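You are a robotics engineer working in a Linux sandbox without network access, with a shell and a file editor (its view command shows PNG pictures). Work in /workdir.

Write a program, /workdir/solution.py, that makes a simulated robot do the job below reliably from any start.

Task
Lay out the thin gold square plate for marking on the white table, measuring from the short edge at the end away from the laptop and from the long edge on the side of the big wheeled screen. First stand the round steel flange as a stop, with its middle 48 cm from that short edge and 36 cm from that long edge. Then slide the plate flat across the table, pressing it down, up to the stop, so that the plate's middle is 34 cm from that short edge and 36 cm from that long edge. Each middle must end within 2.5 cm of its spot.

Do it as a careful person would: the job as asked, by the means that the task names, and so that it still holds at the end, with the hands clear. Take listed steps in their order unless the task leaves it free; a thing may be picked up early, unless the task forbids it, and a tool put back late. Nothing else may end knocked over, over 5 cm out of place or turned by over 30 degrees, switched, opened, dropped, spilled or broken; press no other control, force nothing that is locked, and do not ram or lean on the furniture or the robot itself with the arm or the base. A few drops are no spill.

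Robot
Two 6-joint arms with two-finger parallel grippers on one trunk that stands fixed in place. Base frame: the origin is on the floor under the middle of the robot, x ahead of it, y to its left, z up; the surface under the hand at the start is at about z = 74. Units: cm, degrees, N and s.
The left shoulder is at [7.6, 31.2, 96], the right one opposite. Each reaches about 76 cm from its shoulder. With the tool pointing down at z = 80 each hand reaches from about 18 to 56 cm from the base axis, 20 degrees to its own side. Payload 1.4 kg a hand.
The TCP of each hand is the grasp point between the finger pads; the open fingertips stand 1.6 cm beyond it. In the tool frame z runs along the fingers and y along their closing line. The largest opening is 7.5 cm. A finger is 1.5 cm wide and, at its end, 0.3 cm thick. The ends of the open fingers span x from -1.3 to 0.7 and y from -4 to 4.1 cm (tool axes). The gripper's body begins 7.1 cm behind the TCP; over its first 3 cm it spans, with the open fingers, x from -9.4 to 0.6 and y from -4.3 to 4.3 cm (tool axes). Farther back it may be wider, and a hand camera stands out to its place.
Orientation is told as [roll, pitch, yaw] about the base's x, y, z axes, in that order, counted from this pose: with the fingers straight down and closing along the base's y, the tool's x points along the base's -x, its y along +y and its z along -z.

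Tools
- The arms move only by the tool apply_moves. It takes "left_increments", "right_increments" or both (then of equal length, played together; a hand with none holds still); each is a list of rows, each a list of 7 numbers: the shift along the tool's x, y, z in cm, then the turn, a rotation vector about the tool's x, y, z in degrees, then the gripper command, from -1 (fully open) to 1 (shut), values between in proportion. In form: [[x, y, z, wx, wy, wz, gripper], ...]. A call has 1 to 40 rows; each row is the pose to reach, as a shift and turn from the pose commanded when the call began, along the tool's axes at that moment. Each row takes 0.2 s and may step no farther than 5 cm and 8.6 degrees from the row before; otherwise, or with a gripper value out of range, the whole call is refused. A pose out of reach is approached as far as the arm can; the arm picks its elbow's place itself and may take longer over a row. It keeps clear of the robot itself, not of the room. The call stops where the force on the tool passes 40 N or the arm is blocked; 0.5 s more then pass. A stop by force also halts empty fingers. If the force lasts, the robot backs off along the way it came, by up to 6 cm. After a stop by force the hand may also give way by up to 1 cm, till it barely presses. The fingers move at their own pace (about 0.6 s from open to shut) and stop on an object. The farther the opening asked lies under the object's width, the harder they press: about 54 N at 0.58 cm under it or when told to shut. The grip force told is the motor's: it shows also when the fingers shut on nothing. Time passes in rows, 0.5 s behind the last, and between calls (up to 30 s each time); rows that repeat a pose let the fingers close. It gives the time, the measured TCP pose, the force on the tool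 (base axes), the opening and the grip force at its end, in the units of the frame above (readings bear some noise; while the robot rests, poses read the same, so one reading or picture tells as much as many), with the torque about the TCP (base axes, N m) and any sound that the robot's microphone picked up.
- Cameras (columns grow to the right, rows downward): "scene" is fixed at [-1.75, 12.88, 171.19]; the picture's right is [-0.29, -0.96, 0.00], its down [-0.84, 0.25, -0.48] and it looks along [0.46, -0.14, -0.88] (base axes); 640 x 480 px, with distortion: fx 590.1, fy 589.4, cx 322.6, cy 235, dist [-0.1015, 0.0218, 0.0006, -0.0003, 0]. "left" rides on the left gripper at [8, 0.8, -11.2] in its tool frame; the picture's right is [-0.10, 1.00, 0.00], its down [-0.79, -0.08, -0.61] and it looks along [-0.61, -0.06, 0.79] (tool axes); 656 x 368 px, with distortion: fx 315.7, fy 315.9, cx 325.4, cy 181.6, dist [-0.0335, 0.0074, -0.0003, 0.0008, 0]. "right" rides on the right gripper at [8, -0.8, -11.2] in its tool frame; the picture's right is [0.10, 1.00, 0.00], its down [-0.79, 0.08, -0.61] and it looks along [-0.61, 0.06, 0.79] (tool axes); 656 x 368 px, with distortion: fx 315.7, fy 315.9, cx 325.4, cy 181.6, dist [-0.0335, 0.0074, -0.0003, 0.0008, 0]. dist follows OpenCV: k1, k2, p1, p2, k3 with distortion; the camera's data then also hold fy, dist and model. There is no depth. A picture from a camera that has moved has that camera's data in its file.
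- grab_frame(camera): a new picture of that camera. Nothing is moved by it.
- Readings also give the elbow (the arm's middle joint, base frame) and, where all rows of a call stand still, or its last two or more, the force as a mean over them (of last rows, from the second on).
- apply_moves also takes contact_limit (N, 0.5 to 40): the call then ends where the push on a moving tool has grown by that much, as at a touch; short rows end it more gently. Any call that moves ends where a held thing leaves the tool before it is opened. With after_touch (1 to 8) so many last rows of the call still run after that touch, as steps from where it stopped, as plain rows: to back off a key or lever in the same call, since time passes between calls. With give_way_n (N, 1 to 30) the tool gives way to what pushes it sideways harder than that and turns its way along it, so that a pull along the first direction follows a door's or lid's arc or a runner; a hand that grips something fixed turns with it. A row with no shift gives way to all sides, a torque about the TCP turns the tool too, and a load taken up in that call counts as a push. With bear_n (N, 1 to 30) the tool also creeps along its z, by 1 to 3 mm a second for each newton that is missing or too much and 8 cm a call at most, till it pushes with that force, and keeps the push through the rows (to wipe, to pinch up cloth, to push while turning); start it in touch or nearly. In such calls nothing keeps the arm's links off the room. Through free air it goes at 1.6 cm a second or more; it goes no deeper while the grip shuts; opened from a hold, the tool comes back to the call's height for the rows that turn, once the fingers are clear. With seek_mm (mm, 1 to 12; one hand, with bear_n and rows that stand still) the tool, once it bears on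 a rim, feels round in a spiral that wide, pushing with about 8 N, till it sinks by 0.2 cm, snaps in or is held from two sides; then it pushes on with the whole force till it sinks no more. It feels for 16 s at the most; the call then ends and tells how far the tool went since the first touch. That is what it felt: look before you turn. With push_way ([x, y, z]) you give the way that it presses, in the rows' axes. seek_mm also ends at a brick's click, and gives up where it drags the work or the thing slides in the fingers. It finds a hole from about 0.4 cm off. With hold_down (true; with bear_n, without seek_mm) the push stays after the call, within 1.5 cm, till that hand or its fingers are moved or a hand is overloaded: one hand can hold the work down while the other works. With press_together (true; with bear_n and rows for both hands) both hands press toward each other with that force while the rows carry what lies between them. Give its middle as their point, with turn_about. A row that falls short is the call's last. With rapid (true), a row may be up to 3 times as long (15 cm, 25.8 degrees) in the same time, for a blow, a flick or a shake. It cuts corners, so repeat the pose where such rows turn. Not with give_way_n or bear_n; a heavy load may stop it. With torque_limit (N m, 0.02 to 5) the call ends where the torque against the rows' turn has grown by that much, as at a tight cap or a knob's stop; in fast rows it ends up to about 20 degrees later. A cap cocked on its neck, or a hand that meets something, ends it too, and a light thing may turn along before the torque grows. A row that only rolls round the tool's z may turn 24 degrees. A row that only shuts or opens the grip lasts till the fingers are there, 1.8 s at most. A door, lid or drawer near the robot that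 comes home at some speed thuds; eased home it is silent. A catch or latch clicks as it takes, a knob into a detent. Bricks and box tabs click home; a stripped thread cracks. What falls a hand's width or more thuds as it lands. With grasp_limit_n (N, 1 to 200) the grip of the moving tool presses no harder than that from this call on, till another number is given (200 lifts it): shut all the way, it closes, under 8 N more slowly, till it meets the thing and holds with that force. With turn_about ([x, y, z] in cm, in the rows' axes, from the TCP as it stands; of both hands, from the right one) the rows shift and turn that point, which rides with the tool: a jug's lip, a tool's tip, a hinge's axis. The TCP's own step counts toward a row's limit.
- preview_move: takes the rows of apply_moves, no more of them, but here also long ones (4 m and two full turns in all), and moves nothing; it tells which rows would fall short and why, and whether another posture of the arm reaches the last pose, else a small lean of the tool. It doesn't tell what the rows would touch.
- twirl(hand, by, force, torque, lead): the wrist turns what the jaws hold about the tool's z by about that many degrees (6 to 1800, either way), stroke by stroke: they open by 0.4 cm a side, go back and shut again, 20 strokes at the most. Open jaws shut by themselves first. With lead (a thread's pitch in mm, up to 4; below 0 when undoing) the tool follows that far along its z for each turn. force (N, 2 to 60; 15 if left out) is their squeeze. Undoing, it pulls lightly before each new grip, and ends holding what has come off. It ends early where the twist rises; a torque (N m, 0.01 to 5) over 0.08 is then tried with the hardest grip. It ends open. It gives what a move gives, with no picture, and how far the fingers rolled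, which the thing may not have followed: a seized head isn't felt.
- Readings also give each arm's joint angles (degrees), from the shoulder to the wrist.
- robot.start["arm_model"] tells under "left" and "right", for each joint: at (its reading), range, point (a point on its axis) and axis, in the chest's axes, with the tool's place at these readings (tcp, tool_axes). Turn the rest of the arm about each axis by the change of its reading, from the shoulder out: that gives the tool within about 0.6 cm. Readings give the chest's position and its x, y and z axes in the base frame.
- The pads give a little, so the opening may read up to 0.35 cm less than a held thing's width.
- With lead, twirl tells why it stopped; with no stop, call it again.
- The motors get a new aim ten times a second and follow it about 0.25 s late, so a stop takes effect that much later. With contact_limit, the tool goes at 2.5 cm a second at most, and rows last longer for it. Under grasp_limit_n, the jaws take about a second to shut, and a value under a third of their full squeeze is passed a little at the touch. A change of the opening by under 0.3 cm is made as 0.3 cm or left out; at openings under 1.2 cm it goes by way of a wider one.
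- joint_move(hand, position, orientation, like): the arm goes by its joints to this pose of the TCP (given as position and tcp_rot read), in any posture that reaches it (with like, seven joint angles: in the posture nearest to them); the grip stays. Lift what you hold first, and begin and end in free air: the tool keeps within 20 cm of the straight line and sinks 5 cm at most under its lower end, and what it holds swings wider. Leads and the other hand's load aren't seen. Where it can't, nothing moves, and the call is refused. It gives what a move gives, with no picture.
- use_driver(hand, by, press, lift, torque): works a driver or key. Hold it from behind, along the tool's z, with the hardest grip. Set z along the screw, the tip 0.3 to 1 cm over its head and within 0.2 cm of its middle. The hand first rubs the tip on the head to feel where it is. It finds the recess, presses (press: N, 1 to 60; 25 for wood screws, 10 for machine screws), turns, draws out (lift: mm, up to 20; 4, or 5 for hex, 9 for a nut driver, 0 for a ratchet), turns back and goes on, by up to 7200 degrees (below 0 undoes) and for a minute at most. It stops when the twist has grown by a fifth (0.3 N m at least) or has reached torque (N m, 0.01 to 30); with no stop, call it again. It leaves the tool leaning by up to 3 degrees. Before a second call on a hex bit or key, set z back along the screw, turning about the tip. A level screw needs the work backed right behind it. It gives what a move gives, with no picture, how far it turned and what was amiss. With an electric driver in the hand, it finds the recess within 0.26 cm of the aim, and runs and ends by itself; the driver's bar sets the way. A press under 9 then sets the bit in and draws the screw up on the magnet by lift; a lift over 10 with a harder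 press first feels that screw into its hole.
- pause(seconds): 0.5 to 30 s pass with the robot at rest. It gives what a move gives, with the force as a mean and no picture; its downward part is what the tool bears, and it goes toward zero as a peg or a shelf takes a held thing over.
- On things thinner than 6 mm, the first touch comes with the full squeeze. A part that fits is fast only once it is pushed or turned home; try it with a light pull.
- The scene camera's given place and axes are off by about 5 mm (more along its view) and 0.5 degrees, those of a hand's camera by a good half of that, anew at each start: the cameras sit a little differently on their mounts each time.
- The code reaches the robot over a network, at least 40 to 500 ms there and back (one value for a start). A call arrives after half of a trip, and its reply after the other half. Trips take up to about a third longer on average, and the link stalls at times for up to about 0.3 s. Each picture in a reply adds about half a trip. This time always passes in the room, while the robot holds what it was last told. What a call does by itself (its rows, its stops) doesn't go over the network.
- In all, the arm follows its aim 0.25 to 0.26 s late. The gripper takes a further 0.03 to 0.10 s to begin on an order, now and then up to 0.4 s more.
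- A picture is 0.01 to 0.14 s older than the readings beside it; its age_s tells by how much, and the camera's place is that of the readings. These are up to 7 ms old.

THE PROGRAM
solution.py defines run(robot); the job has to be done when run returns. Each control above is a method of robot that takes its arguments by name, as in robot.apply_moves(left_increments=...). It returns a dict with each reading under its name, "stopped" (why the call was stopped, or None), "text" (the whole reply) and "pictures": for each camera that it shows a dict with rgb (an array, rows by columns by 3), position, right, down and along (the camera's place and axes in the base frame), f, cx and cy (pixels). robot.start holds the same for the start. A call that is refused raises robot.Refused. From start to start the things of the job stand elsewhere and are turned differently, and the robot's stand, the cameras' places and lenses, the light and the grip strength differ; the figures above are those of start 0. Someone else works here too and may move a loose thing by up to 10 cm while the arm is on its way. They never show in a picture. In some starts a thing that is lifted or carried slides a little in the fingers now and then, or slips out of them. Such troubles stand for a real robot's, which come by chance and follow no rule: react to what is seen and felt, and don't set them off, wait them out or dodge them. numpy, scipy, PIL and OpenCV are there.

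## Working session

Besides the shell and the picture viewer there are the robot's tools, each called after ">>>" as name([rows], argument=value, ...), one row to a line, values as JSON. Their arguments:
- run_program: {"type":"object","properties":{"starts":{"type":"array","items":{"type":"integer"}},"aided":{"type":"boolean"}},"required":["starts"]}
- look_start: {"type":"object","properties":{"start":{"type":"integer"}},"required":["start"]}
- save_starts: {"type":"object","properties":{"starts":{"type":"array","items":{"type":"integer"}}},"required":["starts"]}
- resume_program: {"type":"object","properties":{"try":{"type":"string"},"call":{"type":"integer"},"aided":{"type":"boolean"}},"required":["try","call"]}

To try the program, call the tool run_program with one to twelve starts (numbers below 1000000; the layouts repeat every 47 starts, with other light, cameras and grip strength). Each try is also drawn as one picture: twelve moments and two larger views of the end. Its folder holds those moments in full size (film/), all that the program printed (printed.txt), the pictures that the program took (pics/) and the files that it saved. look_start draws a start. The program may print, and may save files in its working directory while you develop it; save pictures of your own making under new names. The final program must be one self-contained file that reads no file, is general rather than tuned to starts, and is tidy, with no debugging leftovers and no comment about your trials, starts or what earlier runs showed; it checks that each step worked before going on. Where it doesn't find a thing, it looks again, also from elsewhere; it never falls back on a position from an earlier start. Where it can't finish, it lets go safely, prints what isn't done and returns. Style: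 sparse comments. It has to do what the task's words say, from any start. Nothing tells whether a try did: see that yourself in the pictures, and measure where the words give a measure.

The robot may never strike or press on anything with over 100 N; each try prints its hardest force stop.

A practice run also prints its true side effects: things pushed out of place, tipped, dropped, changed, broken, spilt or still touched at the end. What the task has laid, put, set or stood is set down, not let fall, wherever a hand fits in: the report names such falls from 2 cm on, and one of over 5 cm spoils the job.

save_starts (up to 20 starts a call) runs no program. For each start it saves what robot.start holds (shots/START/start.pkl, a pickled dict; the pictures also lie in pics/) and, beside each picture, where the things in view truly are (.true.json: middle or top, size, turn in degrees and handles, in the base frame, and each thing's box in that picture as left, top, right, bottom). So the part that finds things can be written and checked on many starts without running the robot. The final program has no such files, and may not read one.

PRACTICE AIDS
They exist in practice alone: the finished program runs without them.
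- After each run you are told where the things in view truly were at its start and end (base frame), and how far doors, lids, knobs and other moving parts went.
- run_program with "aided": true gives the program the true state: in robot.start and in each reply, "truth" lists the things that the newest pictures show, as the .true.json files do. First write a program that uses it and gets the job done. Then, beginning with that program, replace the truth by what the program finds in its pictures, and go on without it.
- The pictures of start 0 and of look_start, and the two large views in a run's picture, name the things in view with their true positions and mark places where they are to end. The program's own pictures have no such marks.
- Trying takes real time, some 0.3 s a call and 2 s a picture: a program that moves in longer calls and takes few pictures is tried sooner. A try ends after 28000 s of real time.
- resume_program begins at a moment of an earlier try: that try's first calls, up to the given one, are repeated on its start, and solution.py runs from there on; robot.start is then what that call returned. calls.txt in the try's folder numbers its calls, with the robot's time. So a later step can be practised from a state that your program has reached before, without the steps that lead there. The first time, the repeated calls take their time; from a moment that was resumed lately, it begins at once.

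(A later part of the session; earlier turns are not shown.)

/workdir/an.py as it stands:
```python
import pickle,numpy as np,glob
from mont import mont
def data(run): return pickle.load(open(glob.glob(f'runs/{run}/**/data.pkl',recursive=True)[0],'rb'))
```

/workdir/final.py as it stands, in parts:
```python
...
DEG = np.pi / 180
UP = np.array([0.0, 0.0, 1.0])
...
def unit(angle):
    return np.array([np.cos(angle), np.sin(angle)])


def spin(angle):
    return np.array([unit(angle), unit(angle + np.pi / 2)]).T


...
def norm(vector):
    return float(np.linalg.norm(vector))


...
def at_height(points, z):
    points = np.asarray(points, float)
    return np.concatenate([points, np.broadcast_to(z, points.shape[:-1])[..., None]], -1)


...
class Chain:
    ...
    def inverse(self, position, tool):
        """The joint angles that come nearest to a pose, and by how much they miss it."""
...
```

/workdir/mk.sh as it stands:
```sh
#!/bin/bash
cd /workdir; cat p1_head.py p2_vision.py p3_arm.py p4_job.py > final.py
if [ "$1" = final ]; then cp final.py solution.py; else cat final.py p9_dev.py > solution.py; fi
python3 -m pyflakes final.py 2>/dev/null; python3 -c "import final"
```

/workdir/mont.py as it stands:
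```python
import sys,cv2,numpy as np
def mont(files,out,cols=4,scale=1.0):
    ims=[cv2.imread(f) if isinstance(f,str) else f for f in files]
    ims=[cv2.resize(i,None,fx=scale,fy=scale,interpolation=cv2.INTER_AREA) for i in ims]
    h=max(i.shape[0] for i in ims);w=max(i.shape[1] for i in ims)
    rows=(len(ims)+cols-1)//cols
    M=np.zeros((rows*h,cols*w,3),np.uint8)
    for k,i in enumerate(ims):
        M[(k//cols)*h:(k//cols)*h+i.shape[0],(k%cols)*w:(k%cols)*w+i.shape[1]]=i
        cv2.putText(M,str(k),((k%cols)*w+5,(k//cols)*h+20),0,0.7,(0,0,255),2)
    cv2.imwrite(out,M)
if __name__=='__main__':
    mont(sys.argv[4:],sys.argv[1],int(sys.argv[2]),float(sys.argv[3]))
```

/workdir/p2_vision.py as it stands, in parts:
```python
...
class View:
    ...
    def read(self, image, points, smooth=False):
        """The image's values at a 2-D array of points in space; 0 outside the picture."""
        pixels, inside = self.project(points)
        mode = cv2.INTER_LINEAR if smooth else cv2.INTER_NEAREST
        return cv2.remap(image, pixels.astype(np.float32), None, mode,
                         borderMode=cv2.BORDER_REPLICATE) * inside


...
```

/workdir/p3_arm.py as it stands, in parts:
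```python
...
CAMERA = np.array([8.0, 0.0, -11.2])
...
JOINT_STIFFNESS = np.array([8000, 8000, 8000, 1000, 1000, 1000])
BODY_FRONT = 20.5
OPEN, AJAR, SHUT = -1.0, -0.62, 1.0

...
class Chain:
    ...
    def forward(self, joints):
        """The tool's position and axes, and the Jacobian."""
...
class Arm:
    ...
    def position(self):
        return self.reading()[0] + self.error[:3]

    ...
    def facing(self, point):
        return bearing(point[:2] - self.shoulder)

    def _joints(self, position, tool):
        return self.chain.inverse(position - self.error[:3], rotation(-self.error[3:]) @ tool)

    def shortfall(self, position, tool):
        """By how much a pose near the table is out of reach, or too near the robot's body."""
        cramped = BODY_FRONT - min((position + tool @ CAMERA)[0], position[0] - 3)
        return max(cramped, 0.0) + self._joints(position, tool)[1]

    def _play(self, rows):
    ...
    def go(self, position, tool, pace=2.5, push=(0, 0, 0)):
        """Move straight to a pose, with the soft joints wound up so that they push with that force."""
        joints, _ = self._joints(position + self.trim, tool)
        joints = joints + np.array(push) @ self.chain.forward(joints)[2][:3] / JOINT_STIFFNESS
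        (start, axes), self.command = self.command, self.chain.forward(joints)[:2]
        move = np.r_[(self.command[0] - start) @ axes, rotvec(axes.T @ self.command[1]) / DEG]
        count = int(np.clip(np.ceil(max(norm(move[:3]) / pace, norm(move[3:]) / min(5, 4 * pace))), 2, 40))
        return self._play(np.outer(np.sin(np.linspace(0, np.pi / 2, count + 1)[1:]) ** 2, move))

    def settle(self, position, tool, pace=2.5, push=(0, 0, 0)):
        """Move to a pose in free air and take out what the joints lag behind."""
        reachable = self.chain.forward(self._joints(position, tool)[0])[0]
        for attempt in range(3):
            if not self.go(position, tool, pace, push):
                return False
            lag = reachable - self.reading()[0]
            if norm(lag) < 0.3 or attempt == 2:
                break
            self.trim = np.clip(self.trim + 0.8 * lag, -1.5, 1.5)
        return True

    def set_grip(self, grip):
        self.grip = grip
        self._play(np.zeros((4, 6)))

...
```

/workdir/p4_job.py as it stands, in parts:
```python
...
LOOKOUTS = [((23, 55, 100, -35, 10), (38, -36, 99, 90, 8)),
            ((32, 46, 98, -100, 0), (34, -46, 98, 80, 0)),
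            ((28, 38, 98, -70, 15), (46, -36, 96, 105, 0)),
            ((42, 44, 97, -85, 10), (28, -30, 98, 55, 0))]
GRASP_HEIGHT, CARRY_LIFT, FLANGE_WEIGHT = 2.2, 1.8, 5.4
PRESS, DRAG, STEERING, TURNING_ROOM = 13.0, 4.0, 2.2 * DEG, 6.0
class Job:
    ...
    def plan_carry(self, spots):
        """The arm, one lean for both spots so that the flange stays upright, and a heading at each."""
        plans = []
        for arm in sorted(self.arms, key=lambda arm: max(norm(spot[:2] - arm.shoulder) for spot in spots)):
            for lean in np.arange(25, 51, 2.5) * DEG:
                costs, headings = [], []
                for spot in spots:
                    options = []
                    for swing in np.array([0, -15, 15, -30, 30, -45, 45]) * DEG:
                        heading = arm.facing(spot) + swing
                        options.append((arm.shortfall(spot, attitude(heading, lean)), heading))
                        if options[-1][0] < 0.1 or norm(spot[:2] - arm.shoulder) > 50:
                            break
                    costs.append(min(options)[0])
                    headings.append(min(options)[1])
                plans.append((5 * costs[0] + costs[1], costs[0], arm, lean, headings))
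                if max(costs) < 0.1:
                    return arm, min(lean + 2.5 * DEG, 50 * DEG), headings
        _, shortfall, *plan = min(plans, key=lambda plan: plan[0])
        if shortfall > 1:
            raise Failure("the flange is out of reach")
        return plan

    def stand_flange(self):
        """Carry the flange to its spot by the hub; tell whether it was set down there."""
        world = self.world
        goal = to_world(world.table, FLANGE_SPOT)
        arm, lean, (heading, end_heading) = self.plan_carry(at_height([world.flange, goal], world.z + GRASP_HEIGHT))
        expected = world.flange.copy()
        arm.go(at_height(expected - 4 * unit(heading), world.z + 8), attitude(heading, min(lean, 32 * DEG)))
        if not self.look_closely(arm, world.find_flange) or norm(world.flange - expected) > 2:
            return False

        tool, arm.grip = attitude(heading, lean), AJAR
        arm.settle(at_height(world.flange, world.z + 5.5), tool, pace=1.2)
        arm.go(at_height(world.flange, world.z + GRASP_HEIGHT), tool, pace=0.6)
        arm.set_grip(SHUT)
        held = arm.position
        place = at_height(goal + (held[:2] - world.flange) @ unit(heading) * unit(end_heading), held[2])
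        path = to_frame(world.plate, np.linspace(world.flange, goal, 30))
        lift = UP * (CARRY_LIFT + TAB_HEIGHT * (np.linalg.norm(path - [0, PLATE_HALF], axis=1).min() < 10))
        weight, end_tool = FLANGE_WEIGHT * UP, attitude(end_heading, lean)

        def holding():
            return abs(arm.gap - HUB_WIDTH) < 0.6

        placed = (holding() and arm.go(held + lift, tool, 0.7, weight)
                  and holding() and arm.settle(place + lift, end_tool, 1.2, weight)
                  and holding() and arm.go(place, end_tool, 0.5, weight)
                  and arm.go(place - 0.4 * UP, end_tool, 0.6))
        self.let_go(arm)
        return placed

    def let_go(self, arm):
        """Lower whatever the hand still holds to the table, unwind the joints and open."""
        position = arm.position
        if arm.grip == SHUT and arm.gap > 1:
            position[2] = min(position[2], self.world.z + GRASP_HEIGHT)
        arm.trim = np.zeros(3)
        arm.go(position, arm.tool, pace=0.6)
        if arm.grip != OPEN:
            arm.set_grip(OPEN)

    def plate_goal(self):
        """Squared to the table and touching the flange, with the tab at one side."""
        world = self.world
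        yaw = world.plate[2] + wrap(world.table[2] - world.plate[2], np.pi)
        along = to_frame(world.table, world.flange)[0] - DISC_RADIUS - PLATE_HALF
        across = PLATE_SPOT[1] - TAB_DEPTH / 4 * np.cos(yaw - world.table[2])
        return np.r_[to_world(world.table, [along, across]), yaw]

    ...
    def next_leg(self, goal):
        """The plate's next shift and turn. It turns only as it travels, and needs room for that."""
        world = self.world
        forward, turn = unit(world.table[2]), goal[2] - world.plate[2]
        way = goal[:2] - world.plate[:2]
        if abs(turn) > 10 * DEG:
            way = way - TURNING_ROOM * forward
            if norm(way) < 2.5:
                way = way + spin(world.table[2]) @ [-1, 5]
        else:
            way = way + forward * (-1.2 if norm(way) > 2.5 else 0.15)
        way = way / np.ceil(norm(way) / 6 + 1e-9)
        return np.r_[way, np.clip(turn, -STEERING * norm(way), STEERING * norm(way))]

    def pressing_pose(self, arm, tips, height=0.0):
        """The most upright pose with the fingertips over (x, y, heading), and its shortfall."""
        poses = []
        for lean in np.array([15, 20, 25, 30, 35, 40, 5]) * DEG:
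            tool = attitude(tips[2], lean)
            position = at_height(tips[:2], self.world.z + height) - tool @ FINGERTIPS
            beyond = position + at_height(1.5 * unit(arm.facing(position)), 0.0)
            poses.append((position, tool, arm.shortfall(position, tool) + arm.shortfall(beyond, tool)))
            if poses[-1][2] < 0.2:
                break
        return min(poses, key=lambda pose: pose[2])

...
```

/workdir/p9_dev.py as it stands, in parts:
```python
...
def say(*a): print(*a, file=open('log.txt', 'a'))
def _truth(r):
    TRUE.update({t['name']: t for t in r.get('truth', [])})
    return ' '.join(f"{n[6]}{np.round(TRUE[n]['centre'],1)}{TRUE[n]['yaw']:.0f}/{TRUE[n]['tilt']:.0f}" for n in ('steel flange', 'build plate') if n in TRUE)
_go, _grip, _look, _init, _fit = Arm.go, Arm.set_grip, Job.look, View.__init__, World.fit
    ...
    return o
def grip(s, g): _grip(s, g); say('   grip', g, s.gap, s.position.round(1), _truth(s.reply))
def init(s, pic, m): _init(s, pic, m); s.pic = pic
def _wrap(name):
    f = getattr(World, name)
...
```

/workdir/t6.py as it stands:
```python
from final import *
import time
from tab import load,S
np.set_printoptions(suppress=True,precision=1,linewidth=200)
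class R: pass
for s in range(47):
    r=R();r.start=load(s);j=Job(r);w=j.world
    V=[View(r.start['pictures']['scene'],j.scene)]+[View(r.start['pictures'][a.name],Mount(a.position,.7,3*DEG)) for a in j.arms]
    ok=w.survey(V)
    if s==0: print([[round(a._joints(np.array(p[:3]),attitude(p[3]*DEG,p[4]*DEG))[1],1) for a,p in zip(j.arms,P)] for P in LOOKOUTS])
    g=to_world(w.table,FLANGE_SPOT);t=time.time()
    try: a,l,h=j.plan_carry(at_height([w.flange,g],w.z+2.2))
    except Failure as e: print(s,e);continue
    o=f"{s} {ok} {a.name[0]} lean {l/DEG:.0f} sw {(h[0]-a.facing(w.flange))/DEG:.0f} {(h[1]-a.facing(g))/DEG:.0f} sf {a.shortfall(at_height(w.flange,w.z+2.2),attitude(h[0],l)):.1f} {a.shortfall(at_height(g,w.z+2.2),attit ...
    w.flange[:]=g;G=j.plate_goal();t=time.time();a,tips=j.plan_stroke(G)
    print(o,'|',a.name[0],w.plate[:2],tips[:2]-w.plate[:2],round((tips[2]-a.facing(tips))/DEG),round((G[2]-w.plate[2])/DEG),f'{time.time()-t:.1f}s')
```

View /workdir/runs/010_start0/film.png

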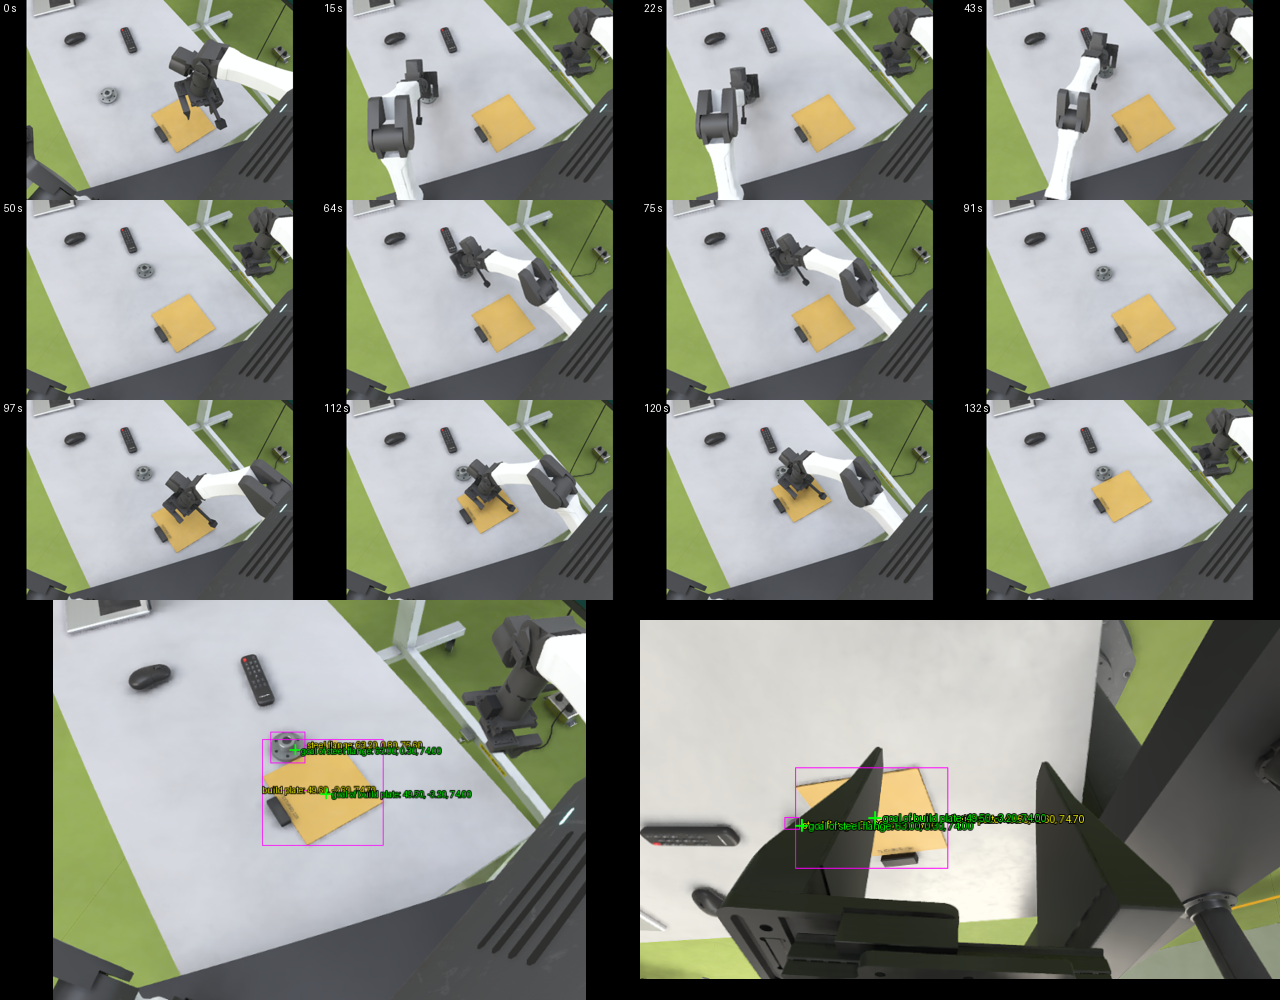

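```bash
cd /workdir && cat > lg.sh <<'E'
#!/bin/bash
# compact log
sed -E 's/ +/ /g; s/\[ /[/g; s/ \]/]/g; s/\[0 0 0\] err/err/; s/gap 7\.[45][0-9]? //' runs/$1/log.txt | grep -v -E '^t[0-9]+ [lr] \[(23 55 100|38 -36 99)\]' | python3 -c "
import sys,re
last={}
for l in sys.stdin:
    for m in re.findall(r' [fp]\[[^\]]*\]\S*',l):
        if last.get(m[1])==m: l=l.replace(m,'')
        last[m[1]]=m
    print(l.rstrip())"
E
chmod +x lg.sh; ./lg.sh 010_start21; ./lg.sh 010_start10
```

```text
 #0 survey True F [38.45 63.55] P [17.7 34.31] 0.1 99099995:7 98000582:6 90095995:0 [25.32 -45.19 0.16 73.6] 1.1s
t13 l [49.4 24.1 81.6] h-8 l32 err [-0.3 0.1 0.1] [0 0 0] F [-4 1 0] f[53.8 23.5 74.9]-123/0 p[37.7 -7.4 74.]-171/0
 #1 find_flange True F [38.57 63.49] P [17.7 34.31] 0.1 99099995:0 00090000:6 [-0.4 0.3 -0.2 -0.9 2.9 -1.6] 0.1s
t15 l [53.5 23.5 79.1] h-8 l50 err [0.2 0.1 0.6] [0 0 0] F [1 1 3] gap 6.1
t16 l [53.5 23.5 79.1] h-8 l50 err [0. -0. 0.1] [0 0 0] F [1 1 2] gap 6.1
t18 l [53.5 23.5 75.8] h-8 l50 err [0.7 -0.1 0.8] [0 -2 0] F [-2 0 5] gap 6.1
 grip 1.0 3.81 [54.1 23.3 76.7] f[53.8 23.7 74.9]-123/0
t22 l [54.1 23.3 78.5] h-8 l50 [0 0 5] err [-0.5 0.2 -1.3] [0 1 0] F [0 0 -9] gap 3.81 f[53. 23.8 75.1]-122/3
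t28 l [67.7 -2.4 78.5] h-28 l50 [0 0 5] err [-0.3 0.2 0.3] [0 -1 0] F [-7 5 -3] gap 3.81 f[65.8 -2.4 75.9]-144/2
t29 l [67.7 -2.4 78.5] h-28 l50 [0 0 5] err [-0.3 0.2 0.] [0 -1 0] F [-8 4 -4] gap 3.81 f[65.8 -2.4 75.6]-144/3
t31 l [67.7 -2.4 76.7] h-28 l50 [0 0 5] err [0. 0.1 1.2] [-1 -2 0] F [-6 4 -2] gap 3.81 f[66.1 -2.5 75.]-143/1
t34 l [67.7 -2.4 76.3] h-28 l50 err [0.1 -0.4 1.2] [-2 -2 0] F [4 -2 2] gap 3.77 f[66.3 -2.7 74.9]-141/0
t35 l [67.8 -2.8 75.8] h-28 l53 err [0.3 -0.1 1.6] [-1 -1 0] F [-11 5 5] gap 3.77 f[66.6 -2.9 74.9]-141/0
 grip -1.0 7.47 [68.4 -2.9 77.5] f[66.6 -3. 74.9]-141/0
t38 l [68.4 -2.9 81.6] h-27 l55 err [-0.4 0.1 -1.2] [0 1 0] F [7 -4 -4]
 #2 find_plate True F [38.57 63.49] P [17.7 34.31] 0.1 99099995:0 99000582:0 90095995:0 0.1s
 #3 find_flange True F [46.99 35.43] P [17.7 34.31] 0.1 99099995:6 99000682:0 90095995:7 0.4s
t51 r [62.5 -4.5 81.6] h24 l32 err [-0.1 0. 0.6] [0 -1 0] F [3 1 0]
 #4 find_flange True F [46.85 35.42] P [17.7 34.31] 0.1 96099995:0 00090000:7 [0.4 0.1 0.1 -0.7 -2.2 0.6] 0.1s
t53 r [66.1 -2.9 79.1] h24 l47 err [-0.4 -0.1 -1.2] [-1 1 0] F [13 5 -4] gap 6.1
t54 r [66.1 -2.9 79.1] h24 l47 err [-0. -0. -0.1] [-1 1 0] F [-7 -4 -2] gap 6.1
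t56 r [66.1 -2.9 75.8] h24 l47 err [0.5 0.2 1.6] [0 -1 0] F [-11 -4 3] gap 6.1
 grip 1.0 3.85 [66.6 -2.7 77.4] f[66.6 -2.9 74.9]-141/0
t60 r [66.6 -2.7 79.2] h24 l47 [0 0 5] err [-0.1 -0.1 -0.1] [-1 1 0] F [2 2 -7] gap 3.85 f[66.2 -3. 76.3]-140/1
t62 r [67.6 -1.9 79.2] h25 l47 [0 0 5] err [0.4 -0. 2.] [0 -1 0] F [-4 -1 -4] gap 3.85 f[68.1 -2.2 78.6]-140/2
t63 r [67.6 -1.9 79.2] h25 l47 [0 0 5] err [-0. -0.2 0.2] [0 0 0] F [3 1 -4] gap 3.85 f[67.5 -2.4 76.6]-140/1
t64 r [67.6 -1.9 77.4] h25 l47 [0 0 5] err [0.1 -0.1 0.3] [0 0 0] F [3 2 -5] gap 3.85 f[67.6 -2.3 74.9]-140/0
t67 r [67.6 -1.9 77.] h25 l47 err [0.3 0.1 0.4] [0 -1 0] F [-6 -3 2] gap 3.85 f[67.9 -2.1 74.9]-140/0
t68 r [67.8 -1.9 75.8] h24 l48 err [0.3 0.1 1.5] [0 -1 0] F [-7 -3 3] gap 3.85 f[68.2 -2. 74.9]-139/0
 grip -1.0 7.51 [68. -1.8 76.6]
t71 r [68. -1.8 81.6] h24 l49 err [-0.2 -0.1 -1.3] [0 1 0] F [2 1 -1]
 #5 find_plate True F [46.85 35.42] P [17.71 34.31] 0.1 99099995:0 99000582:0 90096995:0 0.1s
 #6 find_flange True F [48.73 36.1] P [17.71 34.31] 0.1 99099995:6 99000682:0 90096985:6 0.2s
t80 r [37.5 -8.5 79.8] h28 l15 err [-0.1 0. 0.3] [0 0 0] F [1 0 0]
 #7 find_plate True F [48.73 36.1] P [17.65 34.31] -0.0 99093595:0 07098405:0 [0.3 0.2 -0. 0.1 -1.4 2.9] 0.1s
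t83 r [37.5 -8.5 75.3] h28 l15 err [0. 0.3 0.4] [0 0 1] F [-2 0 1]
t85 r [37.5 -8.5 75.3] h28 l15 [0 0 -13] err [-0.2 0. -0.1] [0 0 1] F [2 1 13]
t89 r [42.7 -7.3 75.3] h28 l15 [4 1 -13] err [-0.9 -0.3 -0.1] [-1 1 0] F [-8 -2 12] p[41.9 -6.6 74.]-171/0
 #8 find_plate True F [48.73 36.1] P [21.93 34.53] -0.4 99093095:0 07057504:0 [0.2 0.3 -0. 0.4 -1.3 3.2] 0.1s
t93 r [48.3 -6. 75.3] h28 l15 [4 1 -13] err [-0.2 0.1 -0.2] [0 0 0] F [-7 -3 13] p[48.3 -4.9 74.]-171/0
 #9 find_plate True F [48.73 36.1] P [28.52 35.18] -0.3 99092095:0 07047503:0 [0.2 0.3 0.1 0.3 -1.4 3.1] 0.1s
t96 r [53.3 -5. 75.3] h28 l15 [4 1 -13] err [-0. 0.2 -0.2] [0 -1 0] F [-8 -2 11] p[53.4 -3.8 74.]-171/0
 #10 find_plate True F [48.73 36.1] P [33.79 35.44] -0.0 99092095:0 06046503:0 [0.3 0.3 0.1 0.3 -1.5 3.2] 0.1s
t97 r [54.2 -5. 75.3] h28 l20 [4 0 -13] err [-1. 0.1 -0.2] [-1 2 0] F [-3 1 14]
 #11 find_plate True F [48.73 36.1] P [33.78 35.44] 0.1 99092095:0 08096503:0 [0.2 0.4 0.1 0.2 -1.5 3.3] 0.1s
t99 r [55.3 -4.9 75.3] h28 l20 [4 0 -13] err [-0.9 -0. -0.2] [-1 2 0] F [-10 -2 13] f[68.3 -2. 74.9]-139/0 p[54.4 -3.8 74.]-171/0
 #12 find_plate True F [48.73 36.1] P [34.73 35.29] 0.0 99092095:0 08095503:0 [0.3 0.3 0.1 0.2 -1.5 3.3] 0.1s
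t102 r [54.4 -4.9 75.1] h28 l18 err [0. 0.2 0.3] [0 0 0] F [-5 -2 0]
t104 r [54.4 -4.7 81.6] h28 l19 err [-0.3 -0.1 -1.] [-1 1 0] F [14 7 -1]
 #13 find_plate True F [48.73 36.1] P [34.74 35.25] 0.0 99096995:0 99002002:0 90095992:0 0.1s
 #14 find_flange True F [48.82 36.1] P [34.74 35.25] 0.0 99096995:6 99002002:5 90095992:6 0.2s
 #0 survey True F [40.09 64.56] P [12.65 40.64] -58.3 99099765:7 99003773:6 90029675:0 [30.31 -36.68 0.34 74.5] 1.2s
t11 l [42.9 36.8 82.5] h10 l30 err [0. 0. 0.2] [0 0 0] F [2 1 1] f[46.8 37.3 76.4]62/0 p[29.8 6.7 75.5]141/0
 #1 find_flange True F [40.06 64.85] P [12.65 40.64] -58.3 99099765:0 09090000:6 [-0.1 0.5 0.2 0.2 -1.6 -1.5] 0.1s
t13 l [46.7 37.8 80.] h10 l30 err [-0.2 0.1 0.1] [0 0 0] F [-5 0 1] gap 6.1
t15 l [46.7 37.8 76.7] h10 l30 err [0.3 0.2 0.8] [0 -1 0] F [0 -1 4] gap 6.1
 grip 1.0 3.89 [47.1 37.9 77.5] f[46.8 37.4 76.4]61/0
t19 l [47.1 37.9 79.3] h10 l30 [0 0 5] err [-0.7 -0.1 -1.] [0 2 0] F [-1 1 -9] gap 3.89 f[46. 37.3 77.1]61/1
t24 l [64.1 13. 79.3] h-16 l30 [0 0 5] err [0.1 0.4 -0.1] [0 0 1] F [12 -4 -8] gap 3.89 f[63.8 13. 77.6]34/0
t25 l [64.1 13. 79.3] h-16 l30 [0 0 5] err [-0.3 0.1 -0.5] [0 0 0] F [3 -1 -6] gap 3.89 f[63.4 12.7 77.2]34/1
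t26 l [64.1 13. 79.3] h-16 l30 [0 0 5] err [-0.5 0.2 -0.6] [0 1 0] F [0 0 -6] gap 3.89 f[63.2 12.8 77.1]34/1
t28 l [64.1 13. 77.5] h-16 l30 [0 0 5] err [-0.1 0.1 1.1] [0 0 0] F [-4 0 -4] gap 3.89 f[63.6 12.6 77.1]34/0
t30 l [64.1 13. 77.1] h-16 l30 err [-0. 0. 0.8] [1 0 0] F [-4 3 1] gap 3.88 f[63.9 12.5 76.4]33/0
t31 l [64.1 13. 76.7] h-16 l29 err [0.1 0. 1.2] [0 0 0] F [7 0 3] gap 3.88
 grip -1.0 7.46 [64.2 13.2 78.]
t35 l [64.2 13.2 82.5] h-16 l30 err [-0.7 0.2 -1.] [0 1 0] F [-3 2 0]
 #2 find_plate True F [40.06 64.85] P [12.6 40.7] -58.4 99099775:0 99004772:0 95039775:0 0.1s
 #3 find_flange True F [47.92 35.4] P [12.6 40.7] -58.4 99099775:7 99004772:5 90000000:0 0.4s
t47 l [28.8 5.8 80.7] h-85 l15 err [-0.2 0.1 0.1] [0 0 0] F [-2 3 2]
 #4 find_plate True F [47.92 35.4] P [12.54 40.67] -58.0 99095502:0 96008601:0 [-0.3 -0.2 -0.2 -1.4 -0.8 -1.2] 0.1s
t49 l [28.8 5.8 76.2] h-85 l15 err [-0. -0.2 0.5] [-1 0 0] F [-2 2 4]
t51 l [28.8 5.8 76.2] h-85 l15 [0 0 -13] err [-0.1 -0.2 0.4] [-1 0 0] F [-1 2 14]
t54 l [34.2 5.9 76.2] h-73 l15 [4 0 -13] err [0. -0.5 0.4] [-1 0 -1] F [-7 2 15] p[34.9 6.6 75.5]149/0
 #5 find_plate True F [47.92 35.4] P [17.44 38.82] -50.2 99094832:0 59007743:0 [-0.6 -0.3 -0. -1.2 -1. -1.7] 0.1s
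t58 l [39.7 6. 76.2] h-61 l15 [4 0 -13] err [0.3 -0.7 0.4] [-2 -1 -1] F [-7 1 13] p[40.3 6.5 75.5]161/0
 #6 find_plate True F [47.92 35.4] P [22.68 36.8] -39.1 99093742:0 69007743:0 [-0.5 -0.3 0. -1.1 -1.1 -1.9] 0.1s
t61 l [45. 6.4 76.2] h-49 l15 [4 0 -13] err [0.6 -0.8 0.3] [-2 -1 -1] F [-7 1 13] p[45.5 6.9 75.5]173/0
 #7 find_plate True F [47.92 35.4] P [28.02 35.25] -27.0 99092752:0 19008743:0 [-0.4 -0.3 0. -1. -1.2 -1.8] 0.1s
t66 l [42.2 10.8 76.2] h-37 l15 [-2 3 -13] err [1.1 -0.9 0.3] [-2 -2 -1] F [4 -5 12] p[43.7 10.6 75.5]179/0
 #8 find_plate True F [47.92 35.4] P [27.6 39.25] -21.0 99093752:0 09007743:0 [-0.1 -0.5 0.1 -1.3 -1.9 -1.7] 0.1s
t71 l [43.6 7.1 76.2] h-29 l15 [2 -4 -13] err [0.1 -0.3 0.4] [-1 0 -1] F [-5 6 14] p[44.2 7.9 75.5]180/0
 #9 find_plate True F [47.92 35.4] P [27.3 36.57] -19.6 99093752:0 09007623:0 [-0.2 0.1 0. -0.4 -1.3 -1.3] 0.0s
t76 l [41.9 10.5 76.2] h-20 l15 [-2 4 -13] err [1.1 -1. 0.2] [-1 -2 -2] F [4 -5 12] p[43.5 10. 75.5]-177/0
 #10 find_plate True F [47.92 35.4] P [27.31 38.8] -16.1 99093762:0 09007513:0 [-0.1 -0.5 0.2 -1.2 -1.7 -1.6] 0.1s
t81 l [43.4 7.3 76.2] h-13 l15 [2 -3 -13] err [0.1 -0.1 0.4] [-1 0 -1] F [-2 4 14] p[44.2 8.3 75.5]-176/0
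 #11 find_plate True F [47.92 35.4] P [27.5 36.86] -15.1 99092752:0 05007503:0 [-0.1 0.1 0. -0.4 -1.1 -1.2] 0.1s
t85 l [41.7 10.3 76.2] h-5 l15 [-2 4 -13] err [1.1 -0.6 0.3] [0 -2 -2] F [4 -4 12] p[43.4 10.1 75.5]-174/0
 #12 find_plate True F [47.92 35.4] P [27.35 38.89] -13.1 99092852:0 07006503:0 [-0.1 -0.5 0.1 -1.1 -1.5 -1.6] 0.1s
t90 l [43.3 7. 76.2] h3 l15 [2 -4 -13] err [0. 0.1 0.4] [-1 0 -1] F [-1 5 13] p[44.1 8.1 75.5]-173/0
 #13 find_plate True F [47.92 35.4] P [27.38 36.77] -12.1 99091952:0 05005503:0 [-0.2 0.1 0. -0.4 -0.9 -1.] 0.1s
t95 l [41.7 10.1 76.2] h11 l15 [-2 4 -13] err [0.8 -0.2 0.3] [1 -2 -1] F [1 -3 12] p[43.1 10.2 75.5]-172/0
 #14 find_plate True F [47.92 35.4] P [27.16 39.05] -11.1 99091852:0 05095603:0 [-0. -0.5 0.1 -1.3 -1.3 -1.5] 0.1s
t101 l [43.5 6.7 76.2] h19 l15 [2 -3 -13] err [0.1 -0. 0.4] [-1 0 -1] F [-1 3 14] p[44.4 7.9 75.5]-170/0
 #15 find_plate True F [47.92 35.4] P [27.59 36.44] -9.9 99092851:0 09095602:0 [-0.1 0.1 0. -0.5 -0.6 -1.3] 0.1s
t104 l [48.7 7.2 76.2] h29 l15 [4 1 -13] err [-0.1 -0.4 0.4] [0 0 -1] F [-8 1 12] p[48.6 7.8 75.5]-164/0
 #16 find_plate True F [47.92 35.4] P [31.72 34.96] -3.7 99091651:0 09065702:0 [-0.3 -0.3 0. -1. -0.4 -1.8] 0.1s
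t106 l [50.8 8.4 76.2] h33 l15 [3 2 -13] err [-0. -0.3 0.3] [0 0 0] F [-7 -1 13] p[50.5 8.9 75.5]-163/0
 #17 find_plate True F [47.92 35.4] P [33.9 35.36] -2.3 99091761:0 09054702:0 [-0.3 -0.3 0.1 -1.1 -0.5 -1.7] 0.1s
t109 l [50.7 8.1 76.5] h33 l15 err [0. -0.2 0.2] [0 0 0] F [3 -1 2]
t111 l [50.7 7.9 82.5] h32 l15 err [-0.3 0.1 -1.1] [0 1 0] F [9 -4 -2]
 #18 find_plate True F [47.92 35.4] P [33.9 35.36] -2.4 99097895:0 99005102:0 90020192:0 0.1s
 #19 find_flange True F [47.93 35.41] P [33.9 35.36] -2.4 99097895:7 99005102:5 90000000:0 0.2s
```

```bash
cd /workdir && cat > t7.py <<'E'
from final import *
from an import data
import sys,glob
np.set_printoptions(suppress=True,precision=2,linewidth=200)
for d in sorted(glob.glob(f'runs/{sys.argv[1]}_*')):
    LOG,SNAP,st=data(d[5:])
    for n in('left','right'):
        c=Chain(st['arm_model'][n],np.array(st['chest position']));q0=c.rest;S=[];E=[]
        for nm,p,R,push,cmd,err,r in LOG:
            if nm!=n: continue
            q=np.radians(r[n+'_joint angles'])[c.used]
            if p[2]>78.5 and not np.any(push):
                qc,m=c.inverse(*cmd);dq=(q-q0)/DEG
                S.append(np.sign(dq)*(abs(dq)>1));E.append((qc-q)/DEG)
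            q0=q
        S=np.array(S);E=np.array(E)
        if len(S)<4: continue
        F=[np.linalg.lstsq(np.r_[np.c_[S[:,j],abs(S[:,j])],[[0,.3]]],np.r_[E[:,j],0],rcond=None)[0] for j in range(6)];F=np.array(F).T
        print(d[9:],n[0],len(S),'fric',F[0],'bias',F[1],'res',np.sqrt(((E-S*F[0]-F[1])**2*abs(S)).sum(0)/np.maximum(1,abs(S).sum(0))))
E
python3 t7.py 010
```

```text
start0 l 6 fric [ 0.25  0.27 -0.    0.4   0.26  0.33] bias [ 0.06  0.39 -0.62 -0.08  0.33 -0.03] res [0.04 0.31 0.15 0.05 0.32 0.04]
start0 r 9 fric [0.25 0.89 0.65 0.03 0.09 0.3 ] bias [-0.01  0.32 -0.79  0.18  0.18 -0.13] res [0.2  0.54 0.8  0.58 0.17 0.21]
start10 l 8 fric [0.05 0.54 0.27 0.11 0.04 0.27] bias [ 0.01 -0.21 -0.59 -0.24  0.07 -0.01] res [0.12 0.94 0.32 0.89 0.29 0.14]
start21 l 6 fric [ 0.21  0.49 -0.17  0.19  0.16  0.28] bias [ 0.02  0.12 -0.11 -0.1   0.16 -0.07] res [0.04 0.47 0.32 0.33 0.28 0.12]
start21 r 9 fric [0.06 0.49 0.04 0.26 0.11 0.17] bias [-0.06 -0.15 -0.21 -0.    0.2  -0.08] res [0.04 0.44 0.51 0.33 0.25 0.1 ]
start78 l 11 fric [0.25 0.19 0.49 0.4  0.09 0.27] bias [ 0.05  0.32 -0.69  0.1   0.25 -0.08] res [0.08 0.21 0.51 0.56 0.26 0.07]
start78 r 4 fric [ 0.17  0.81  0.11 -0.04 -0.09  0.26] bias [ 0.1  -0.37 -0.52  0.27  0.   -0.03] res [0.   0.53 0.2  0.12 0.24 0.04]
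```

```bash
cd /workdir && python3 tab.py | awk '$1==44||$1==22||$1==12||$1==17' ; python3 - <<'E'
import re
s=open('p3_arm.py').read()
s=s.replace('''BODY_FRONT = 20.5
''','''JOINT_FRICTION = np.array([0.2, 0.6, 0.4, 0.2, 0.15, 0.25]) * DEG
BODY_FRONT = 20.5
''')
s=s.replace('''        """By how much a pose near the table is out of reach, or too near the robot's body."""
        cramped = BODY_FRONT - min((position + tool @ CAMERA)[0], position[0] - 3)
        return max(cramped, 0.0) + self._joints(position, tool)[1]
''','''        """By how much a pose near the table is beyond easy reach, or too near the robot's body."""
        cramped = BODY_FRONT - min((position + tool @ CAMERA)[0], position[0] - 3)
        farther = position + at_height(1.2 * unit(self.facing(position)), 0.0)
        return max(cramped, self._joints(position, tool)[1], self._joints(farther, tool)[1])
''')
s=s.replace('''        joints = joints + np.array(push) @ self.chain.forward(joints)[2][:3] / JOINT_STIFFNESS
''','''        travel = joints - np.radians(self.reply[self.name + "_joint angles"])[self.chain.used]
        torques = np.array(push) @ self.chain.forward(joints)[2][:3]
        joints = joints + torques / JOINT_STIFFNESS + JOINT_FRICTION * np.tanh(travel / (0.5 * DEG))
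''')
a=s.index('    def settle');b=s.index('    def set_grip')
s=s[:a]+'''    def settle(self, position, tool, pace, push=(0, 0, 0)):
        """Move to a pose in free air and take out what the hand comes to rest beside it."""
        if not self.go(position, tool, pace, push):
            return False
        lag = (position - self.position) * [1, 1, 0]
        if norm(lag) < 0.35:
            return True
        self.trim = np.clip(self.trim + 0.8 * lag, -1, 1)
        return self.go(position, tool, pace, push)

'''+s[b:]
open('p3_arm.py','w').write(s)
s=open('p4_job.py').read()
s=s.replace("GRASP_HEIGHT, CARRY_LIFT, FLANGE_WEIGHT = 2.2, 1.8, 5.4","GRASP_HEIGHT, CARRY_LIFT, FLANGE_WEIGHT, TOUCH = 2.7, 1.8, 5.4, 2.5")
s=s.replace("return arm, min(lean + 2.5 * DEG, 50 * DEG), headings","return arm, lean, headings").replace("if shortfall > 1:\n            raise","if shortfall > 2.2:\n            raise")
s=s.replace("arm.go(at_height(world.flange, world.z + GRASP_HEIGHT), tool, pace=0.6)","arm.go(at_height(world.flange, world.z + GRASP_HEIGHT), tool, 0.6, -TOUCH * UP)")
s=s.replace('''arm.go(place, end_tool, 0.5, weight)
                  and arm.go(place - 0.4 * UP, end_tool, 0.6))''','''arm.go(place, end_tool, 0.5, weight) and holding())''')
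a=s.index('    def let_go');b=s.index('    def plate_goal')
s=s[:a]+'''    def let_go(self, arm):
        """Put whatever the hand holds onto the table, unwind the joints and open."""
        arm.trim = np.zeros(3)
        if arm.grip == SHUT and arm.gap > 1:
            arm.go(at_height(arm.position[:2], self.world.z + GRASP_HEIGHT), arm.tool, 0.6, -TOUCH / 2 * UP)
        arm.go(arm.position, arm.tool, pace=0.7)
        if arm.grip == SHUT:
            arm.set_grip(AJAR if arm.gap < 5 else OPEN)

'''+s[b:]
s=s.replace("way = way + spin(world.table[2]) @ [-1, 5]","way = -5.9 * forward")
s=s.replace('''            beyond = position + at_height(1.5 * unit(arm.facing(position)), 0.0)
            poses.append((position, tool, arm.shortfall(position, tool) + arm.shortfall(beyond, tool)))
''','''            poses.append((position, tool, arm.shortfall(position, tool)))
''')
s=s.replace("((32, 46, 98, -100, 0)","((32, 46, 98, -80, 0)")
open('p4_job.py','w').write(s)
s=open('p9_dev.py').read()
s=s.replace("def grip(s, g): _grip(s, g); say('   grip', g, s.gap, s.position.round(1), _truth(s.reply))",'''def grip(s, g):
    _grip(s, g); say('   grip', g, s.gap, s.position.round(1), _truth(s.reply))
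    if g == SHUT: cv2.imwrite(f'grasp{len(LOG)}.png', s.robot.grab_frame(camera=s.name)['pictures'][s.name]['rgb'][::-1, ::-1, ::-1])''')
open('p9_dev.py','w').write(s)
E
./mk.sh; python3 t6.py | awk '$1==44||$1==22||$1==12||$1==17||$1==21||$1==39||$1==0'
```

```text
12 73.1 12 cor [ 28 -44] fl [46 20] [31 59] pl [38 -6] [18 35] 0.0 gF [67  1] dL 68.0 cam [ -1  22 169] 590 
17 74.3 12 cor [ 27 -44] fl [48 24] [34 63] pl [37 -6] [18 36] 0.0 gF [66  1] dL 67.1 cam [ 63  36 196] 590 
22 74.2 108 cor [100 -10] fl [29 15] [45 60] pl [60 -4] [18 36] 0.0 gF [51 25] dL 45.1 cam [ 36   0 177] 532  remote control computer mouse
44 notable fl [52.3, 22.5, 75.6] pl [39.4, -11.8, 74.7] -167.0 cam [ 62. -10. 169.] 524
0 True l lean 42 sw 0 0 sf 0.0 0.0 0.1s | r [34.7 -8.9] [0. 0.] -5 0 0.0s
12 True l lean 50 sw 0 0 sf 0.0 0.0 0.2s | r [37.9 -6.7] [0. 0.] -6 0 0.0s
17 True l lean 48 sw 0 0 sf 0.0 0.0 0.1s | r [36.7 -7. ] [0. 0.] -7 0 0.0s
21 True l lean 50 sw 0 0 sf 0.0 1.5 0.5s | r [37.6 -8.4] [0. 0.] -6 0 0.0s
22 True l lean 25 sw -15 0 sf 0.0 0.0 0.0s | l [61.4 -4.2] [-4.3  2.6] 10 0 0.3s
39 True l lean 50 sw 0 0 sf 0.0 1.6 0.5s | r [33.2  0.5] [0. 0.] -55 66 0.0s
44 True l lean 42 sw 0 0 sf 0.0 6.3 0.5s | r [ 39.9 -12.6] [0. 0.] -3 0 0.0s
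```

>>> run_program(starts=[0,21,10,39,44,22,36,2], aided=true)

```text
start 0: the program ran to its end; ended at 223 s after 114 calls; force stops 0; side effects: none; picture: runs/011_start0/film.png
truly, at the start (base frame, cm): steel flange middle [56.1, 19.3, 75.6], turned -59.0 degrees; window table top [91.1, 12.1, 74.0], turned -165.0 degrees; build plate middle [34.2, -7.8, 74.7], turned -165.0 degrees
truly, at the end (base frame, cm): steel flange middle [64.1, -0.1, 75.6], turned -73.0 degrees; window table top [91.1, 12.1, 74.0], turned -165.0 degrees; build plate middle [50.2, -2.4, 74.7], turned -165.0 degrees
The flange is 48.5 cm from the short edge and 35.2 cm from the long edge.
The plate is 34.4 cm from the short edge and 35.3 cm from the long edge.

start 21: the program ran to its end; ended at 86 s after 54 calls; force stops 0; side effects: none; picture: runs/011_start21/film.png
truly, at the start (base frame, cm): steel flange middle [53.8, 23.5, 74.9], turned -123.0 degrees; window table top [96.4, 6.4, 73.2], turned -171.0 degrees; build plate middle [37.7, -7.4, 74.0], turned -171.0 degrees
truly, at the end (base frame, cm): steel flange middle [67.1, -2.5, 74.9], turned -145.0 degrees; window table top [96.4, 6.4, 73.2], turned -171.0 degrees; build plate middle [53.2, -4.0, 74.0], turned -171.0 degrees
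The flange is 47.6 cm from the short edge and 35.8 cm from the long edge.
The plate is 33.6 cm from the short edge and 35.3 cm from the long edge.

start 10: the program ran to its end; ended at 141 s after 93 calls; force stops 0; side effects: none; picture: runs/011_start10/film.png
truly, at the start (base frame, cm): steel flange middle [46.8, 37.3, 76.4], turned 62.0 degrees; window table top [91.0, 26.7, 74.7], turned -160.0 degrees; build plate middle [29.8, 6.7, 75.5], turned 141.0 degrees
truly, at the end (base frame, cm): steel flange middle [63.8, 13.0, 76.4], turned 35.0 degrees; window table top [91.0, 26.7, 74.7], turned -160.0 degrees; build plate middle [50.6, 8.8, 75.5], turned -160.0 degrees
The flange is 47.9 cm from the short edge and 36.1 cm from the long edge.
The plate is 34.0 cm from the short edge and 35.3 cm from the long edge.

start 39: the program ran to its end; ended at 241 s after 126 calls; force stops 0; side effects: none; picture: runs/011_start39/film.png
truly, at the start (base frame, cm): steel flange middle [54.4, 18.2, 75.1], turned 41.0 degrees; window table top [95.9, 12.6, 73.4], turned -164.0 degrees; build plate middle [32.1, -0.4, 74.2], turned -49.0 degrees
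truly, at the end (base frame, cm): steel flange middle [68.0, 0.5, 75.1], turned 26.0 degrees; window table top [95.9, 12.6, 73.4], turned -164.0 degrees; build plate middle [55.0, -4.3, 74.2], turned 16.0 degrees
The flange is 47.9 cm from the short edge and 36.3 cm from the long edge.
The plate is 33.9 cm from the short edge and 36.7 cm from the long edge.

start 44: the program ran to its end; ended at 325 s after 155 calls; force stops 0; side effects: none; picture: runs/011_start44/film.png
truly, at the start (base frame, cm): steel flange middle [52.3, 22.5, 75.6], turned -86.0 degrees; build plate middle [39.4, -11.8, 74.7], turned -167.0 degrees
truly, at the end (base frame, cm): steel flange middle [68.8, -3.8, 75.6], turned -110.0 degrees; window table top [97.1, 5.8, 73.9], turned -167.0 degrees; build plate middle [55.2, -7.1, 74.7], turned -167.0 degrees
The flange is 48.2 cm from the short edge and 36.8 cm from the long edge.
The plate is 34.2 cm from the short edge and 35.3 cm from the long edge.

start 22: the program ran to its end; ended at 90 s after 57 calls; force stops 0; side effects: none; picture: runs/011_start22/film.png
truly, at the start (base frame, cm): steel flange middle [29.0, 14.6, 75.9], turned 154.0 degrees; window table top [37.7, 52.0, 74.2], turned -72.0 degrees; build plate middle [60.2, -4.0, 75.0], turned -72.0 degrees; remote control middle [47.2, 46.9, 75.0], turned 7.0 degrees; computer mouse middle [20.1, 54.6, 76.0], turned -73.0 degrees
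truly, at the end (base frame, cm): steel flange middle [51.2, 24.0, 75.9], turned -135.0 degrees; window table top [37.7, 52.0, 74.2], turned -72.0 degrees; build plate middle [54.6, 10.4, 75.0], turned -72.0 degrees; computer mouse middle [20.1, 54.6, 76.0], turned -73.0 degrees; remote control middle [47.2, 46.9, 75.0], turned 7.0 degrees
The flange is 47.2 cm from the short edge and 35.7 cm from the long edge.
The plate is 33.2 cm from the short edge and 35.4 cm from the long edge.

start 36: the program ran to its end; ended at 114 s after 75 calls; force stops 0; side effects: none; picture: runs/011_start36/film.png
truly, at the start (base frame, cm): steel flange middle [45.0, 31.5, 76.6], turned 162.0 degrees; window table top [92.3, 19.1, 74.9], turned -162.0 degrees; build plate middle [32.8, 4.8, 75.7], turned 145.0 degrees
truly, at the end (base frame, cm): steel flange middle [65.7, 6.2, 76.6], turned 142.0 degrees; window table top [92.3, 19.1, 74.9], turned -162.0 degrees; build plate middle [52.2, 2.4, 75.7], turned -162.0 degrees
The flange is 48.7 cm from the short edge and 36.0 cm from the long edge.
The plate is 34.7 cm from the short edge and 35.3 cm from the long edge.

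start 2: the program ran to its end; ended at 126 s after 71 calls; force stops 0; side effects: none; picture: runs/011_start2/film.png
truly, at the start (base frame, cm): steel flange middle [57.1, 26.4, 74.8], turned -168.0 degrees; window table top [91.2, 12.2, 73.1], turned -171.0 degrees; build plate middle [32.6, -2.0, 73.9], turned -171.0 degrees
truly, at the end (base frame, cm): steel flange middle [61.9, 3.3, 74.8], turned 170.0 degrees; window table top [91.2, 12.2, 73.1], turned -171.0 degrees; build plate middle [48.0, 1.8, 73.9], turned -171.0 degrees
The flange is 47.7 cm from the short edge and 35.7 cm from the long edge.
The plate is 33.6 cm from the short edge and 35.4 cm from the long edge.
```

```bash
cd /workdir && ./lg.sh 011_start0 | head -42 | cut -c1-150; python3 mont.py v/m1.png 5 0.5 $(for s in 0 21 10 39 44 22 36 2; do ls -v runs/011_start$s/grasp*.png; done); for s in 0 21 10 39 44 22 36 2; do echo -n "$s:$(ls runs/011_start$s/grasp*.png | wc -l) "; done
```

```text
 #0 survey True F [45.86 56.01] P [17.6 34.32] 0.0 99099995:6 96000382:5 90069975:0 [26.82 -47.15 0.26 73.8] 0.9s
t15 l [52.6 19.7 81.8] h-12 l32 err [-0.8 0.1 -0.5] [0 1 0] F [-4 1 1] f[56.1 19.3 75.6]-59/0 p[34.2 -7.8 74.7]-165/0
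 #1 find_flange True F [45.78 56.15] P [17.6 34.32] 0.0 99099995:0 02090000:7 [0.3 -0.3 0.5 0.6 -2.7 0.6] 0.1s
t19 l [56.4 19. 79.3] h-12 l43 err [-0.1 0. 0.] [0 0 0] F [0 0 3] gap 6.1
t21 l [56.4 19. 76.5] h-12 l43 [0 0 -2] err [-0.6 0.1 -0.1] [0 1 0] F [-1 1 6] gap 6.1 f[56.2 19.3 75.6]-60/0
 grip 1.0 3.85 [56. 19.2 76.4] f[56.2 19.2 75.6]-59/0
t28 l [56. 19.2 78.2] h-12 l43 [0 0 5] err [1.9 -0.4 2.5] [-1 -5 0] F [1 0 0] gap 0.0 f[55.2 19.4 75.6]-58/0 stopped in row 12 (left hand): the held t
t29 l [57.9 18.8 80.7] h-12 l47 err [0. 0. 0.] [0 0 0] F [2 0 0] gap 0.0
 grip -0.62 6.05 [57.8 18.8 80.6]
 #2 find_plate True F [45.78 56.15] P [17.59 34.32] 0.0 99099995:0 96000482:0 90079975:0 0.1s
 #3 find_flange True F [45.01 56.36] P [17.59 34.32] 0.0 99099995:6 96000462:6 00070005:0 0.2s
t44 l [51.7 19.8 81.8] h-13 l32 err [-0.5 0.1 -0.5] [0 1 0] F [-4 1 1]
 #4 find_flange True F [44.94 56.61] P [17.59 34.32] 0.0 99099995:0 09090000:7 [0.3 -0.1 0.5 0.2 -2.4 1.] 0.1s
t48 l [55.5 19.2 79.3] h-13 l43 err [-0.1 -0.1 -0.1] [0 0 0] F [-2 0 2] gap 6.1
t50 l [55.5 19.2 76.5] h-13 l43 [0 0 -2] err [-0.6 0. -0.1] [0 1 0] F [-4 0 5] gap 6.1 f[55.3 19.3 75.6]-58/0
 grip 1.0 3.85 [55.2 19.3 76.4] f[55.3 19.2 75.6]-59/0
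t56 l [55.2 19.3 78.2] h-13 l43 [0 0 5] err [-0.7 0.2 -0.9] [0 2 0] F [3 -1 -9] gap 3.85 f[54.4 19.4 76.3]-58/2
t59 l [63.5 0.3 78.2] h-27 l43 [0 0 5] err [-3.5 13.1 4.2] [-3 -8 11] F [0 0 -1] gap 0.0 f[55.6 17.3 75.6]-60/0 stopped in row 7 (left hand): the held
t60 l [60. 13.3 82.4] h-17 l51 err [0. 0. -0.] [0 0 0] F [-1 0 0] gap 0.0
 grip -0.62 6.11 [60. 13.3 82.4]
 #5 find_plate True F [44.94 56.61] P [17.59 34.32] 0.0 99099995:0 96000482:0 90069985:0 0.1s
 #6 find_flange True F [44.8 54.22] P [17.59 34.32] 0.0 99099995:6 96000442:5 00060005:0 0.2s
t76 l [52.1 17.9 81.8] h-15 l32 err [-0.5 0.1 -0.5] [0 1 0] F [-5 1 0]
 #7 find_flange True F [44.72 54.36] P [17.59 34.32] 0.0 99099995:0 08090000:7 [0.3 -0.3 0.5 0.3 -2.4 1.1] 0.1s
t79 l [55.9 17. 79.3] h-15 l43 err [-0.2 0.1 -0.] [0 0 0] F [2 0 2] gap 6.1
t82 l [55.9 17. 76.5] h-15 l43 [0 0 -2] err [-0.6 -0. -0.1] [0 1 0] F [-2 0 5] gap 6.1 f[55.6 17.2 75.6]-60/0
 grip 1.0 3.85 [55.4 17. 76.4] f[55.6 17. 75.7]-60/0
t88 l [55.4 17. 78.2] h-15 l43 [0 0 5] err [1.9 -0.5 2.2] [-1 -5 0] F [0 0 0] gap 0.0 f[54.7 17.3 75.6]-61/0 stopped in row 12 (left hand): the held t
t90 l [57.3 16.5 80.4] h-15 l47 err [-0. -0. 0.] [0 0 0] F [1 1 0] gap 0.0
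 grip -0.62 6.04 [57.4 16.5 80.4]
 #8 find_plate True F [44.72 54.36] P [17.59 34.32] 0.0 99099995:0 96000472:0 90069975:0 0.1s
 #9 find_flange True F [43.97 54.46] P [17.59 34.32] 0.0 99099995:6 96000422:5 00070005:0 0.4s
t106 l [51.3 17.9 81.8] h-15 l32 err [-0.7 0.3 -0.5] [0 1 0] F [-4 1 1]
 #10 find_flange True F [43.89 54.64] P [17.59 34.32] 0.0 99099995:0 05090000:7 [0.3 -0.3 0.5 0.3 -2.2 1.4] 0.1s
t109 l [55. 17. 79.3] h-15 l43 err [-0.1 -0.1 0.] [0 0 0] F [-5 1 3] gap 6.1
t111 l [55. 17. 76.5] h-15 l43 [0 0 -2] err [-0.5 -0.1 -0.1] [0 1 0] F [-6 1 7] gap 6.1
 grip 1.0 3.86 [54.6 17. 76.4] f[54.7 17. 75.6]-61/0
t117 l [54.6 17. 78.2] h-15 l43 [0 0 5] err [-0.6 0.2 -0.7] [0 1 0] F [3 -1 -10] gap 3.85 f[53.9 17.2 76.5]-61/1
t121 l [63.4 0.3 78.2] h-27 l43 [0 0 5] err [-0.9 5. 4.2] [-3 -7 4] F [1 -1 0] gap 0.0 f[58. 9.9 75.6]-69/0 stopped in row 11 (left hand): the held th
t122 l [62.6 5.3 82.4] h-23 l50 err [0. 0. -0.] [0 0 0] F [-1 1 0] gap 0.0
 grip -0.62 6.09 [62.6 5.3 82.4]
 #11 find_plate True F [43.89 54.64] P [17.59 34.32] 0.0 99099995:0 96000382:0 90069975:0 0.1s
0:5 21:1 10:1 39:3 44:4 22:1 36:1 2:2 
```

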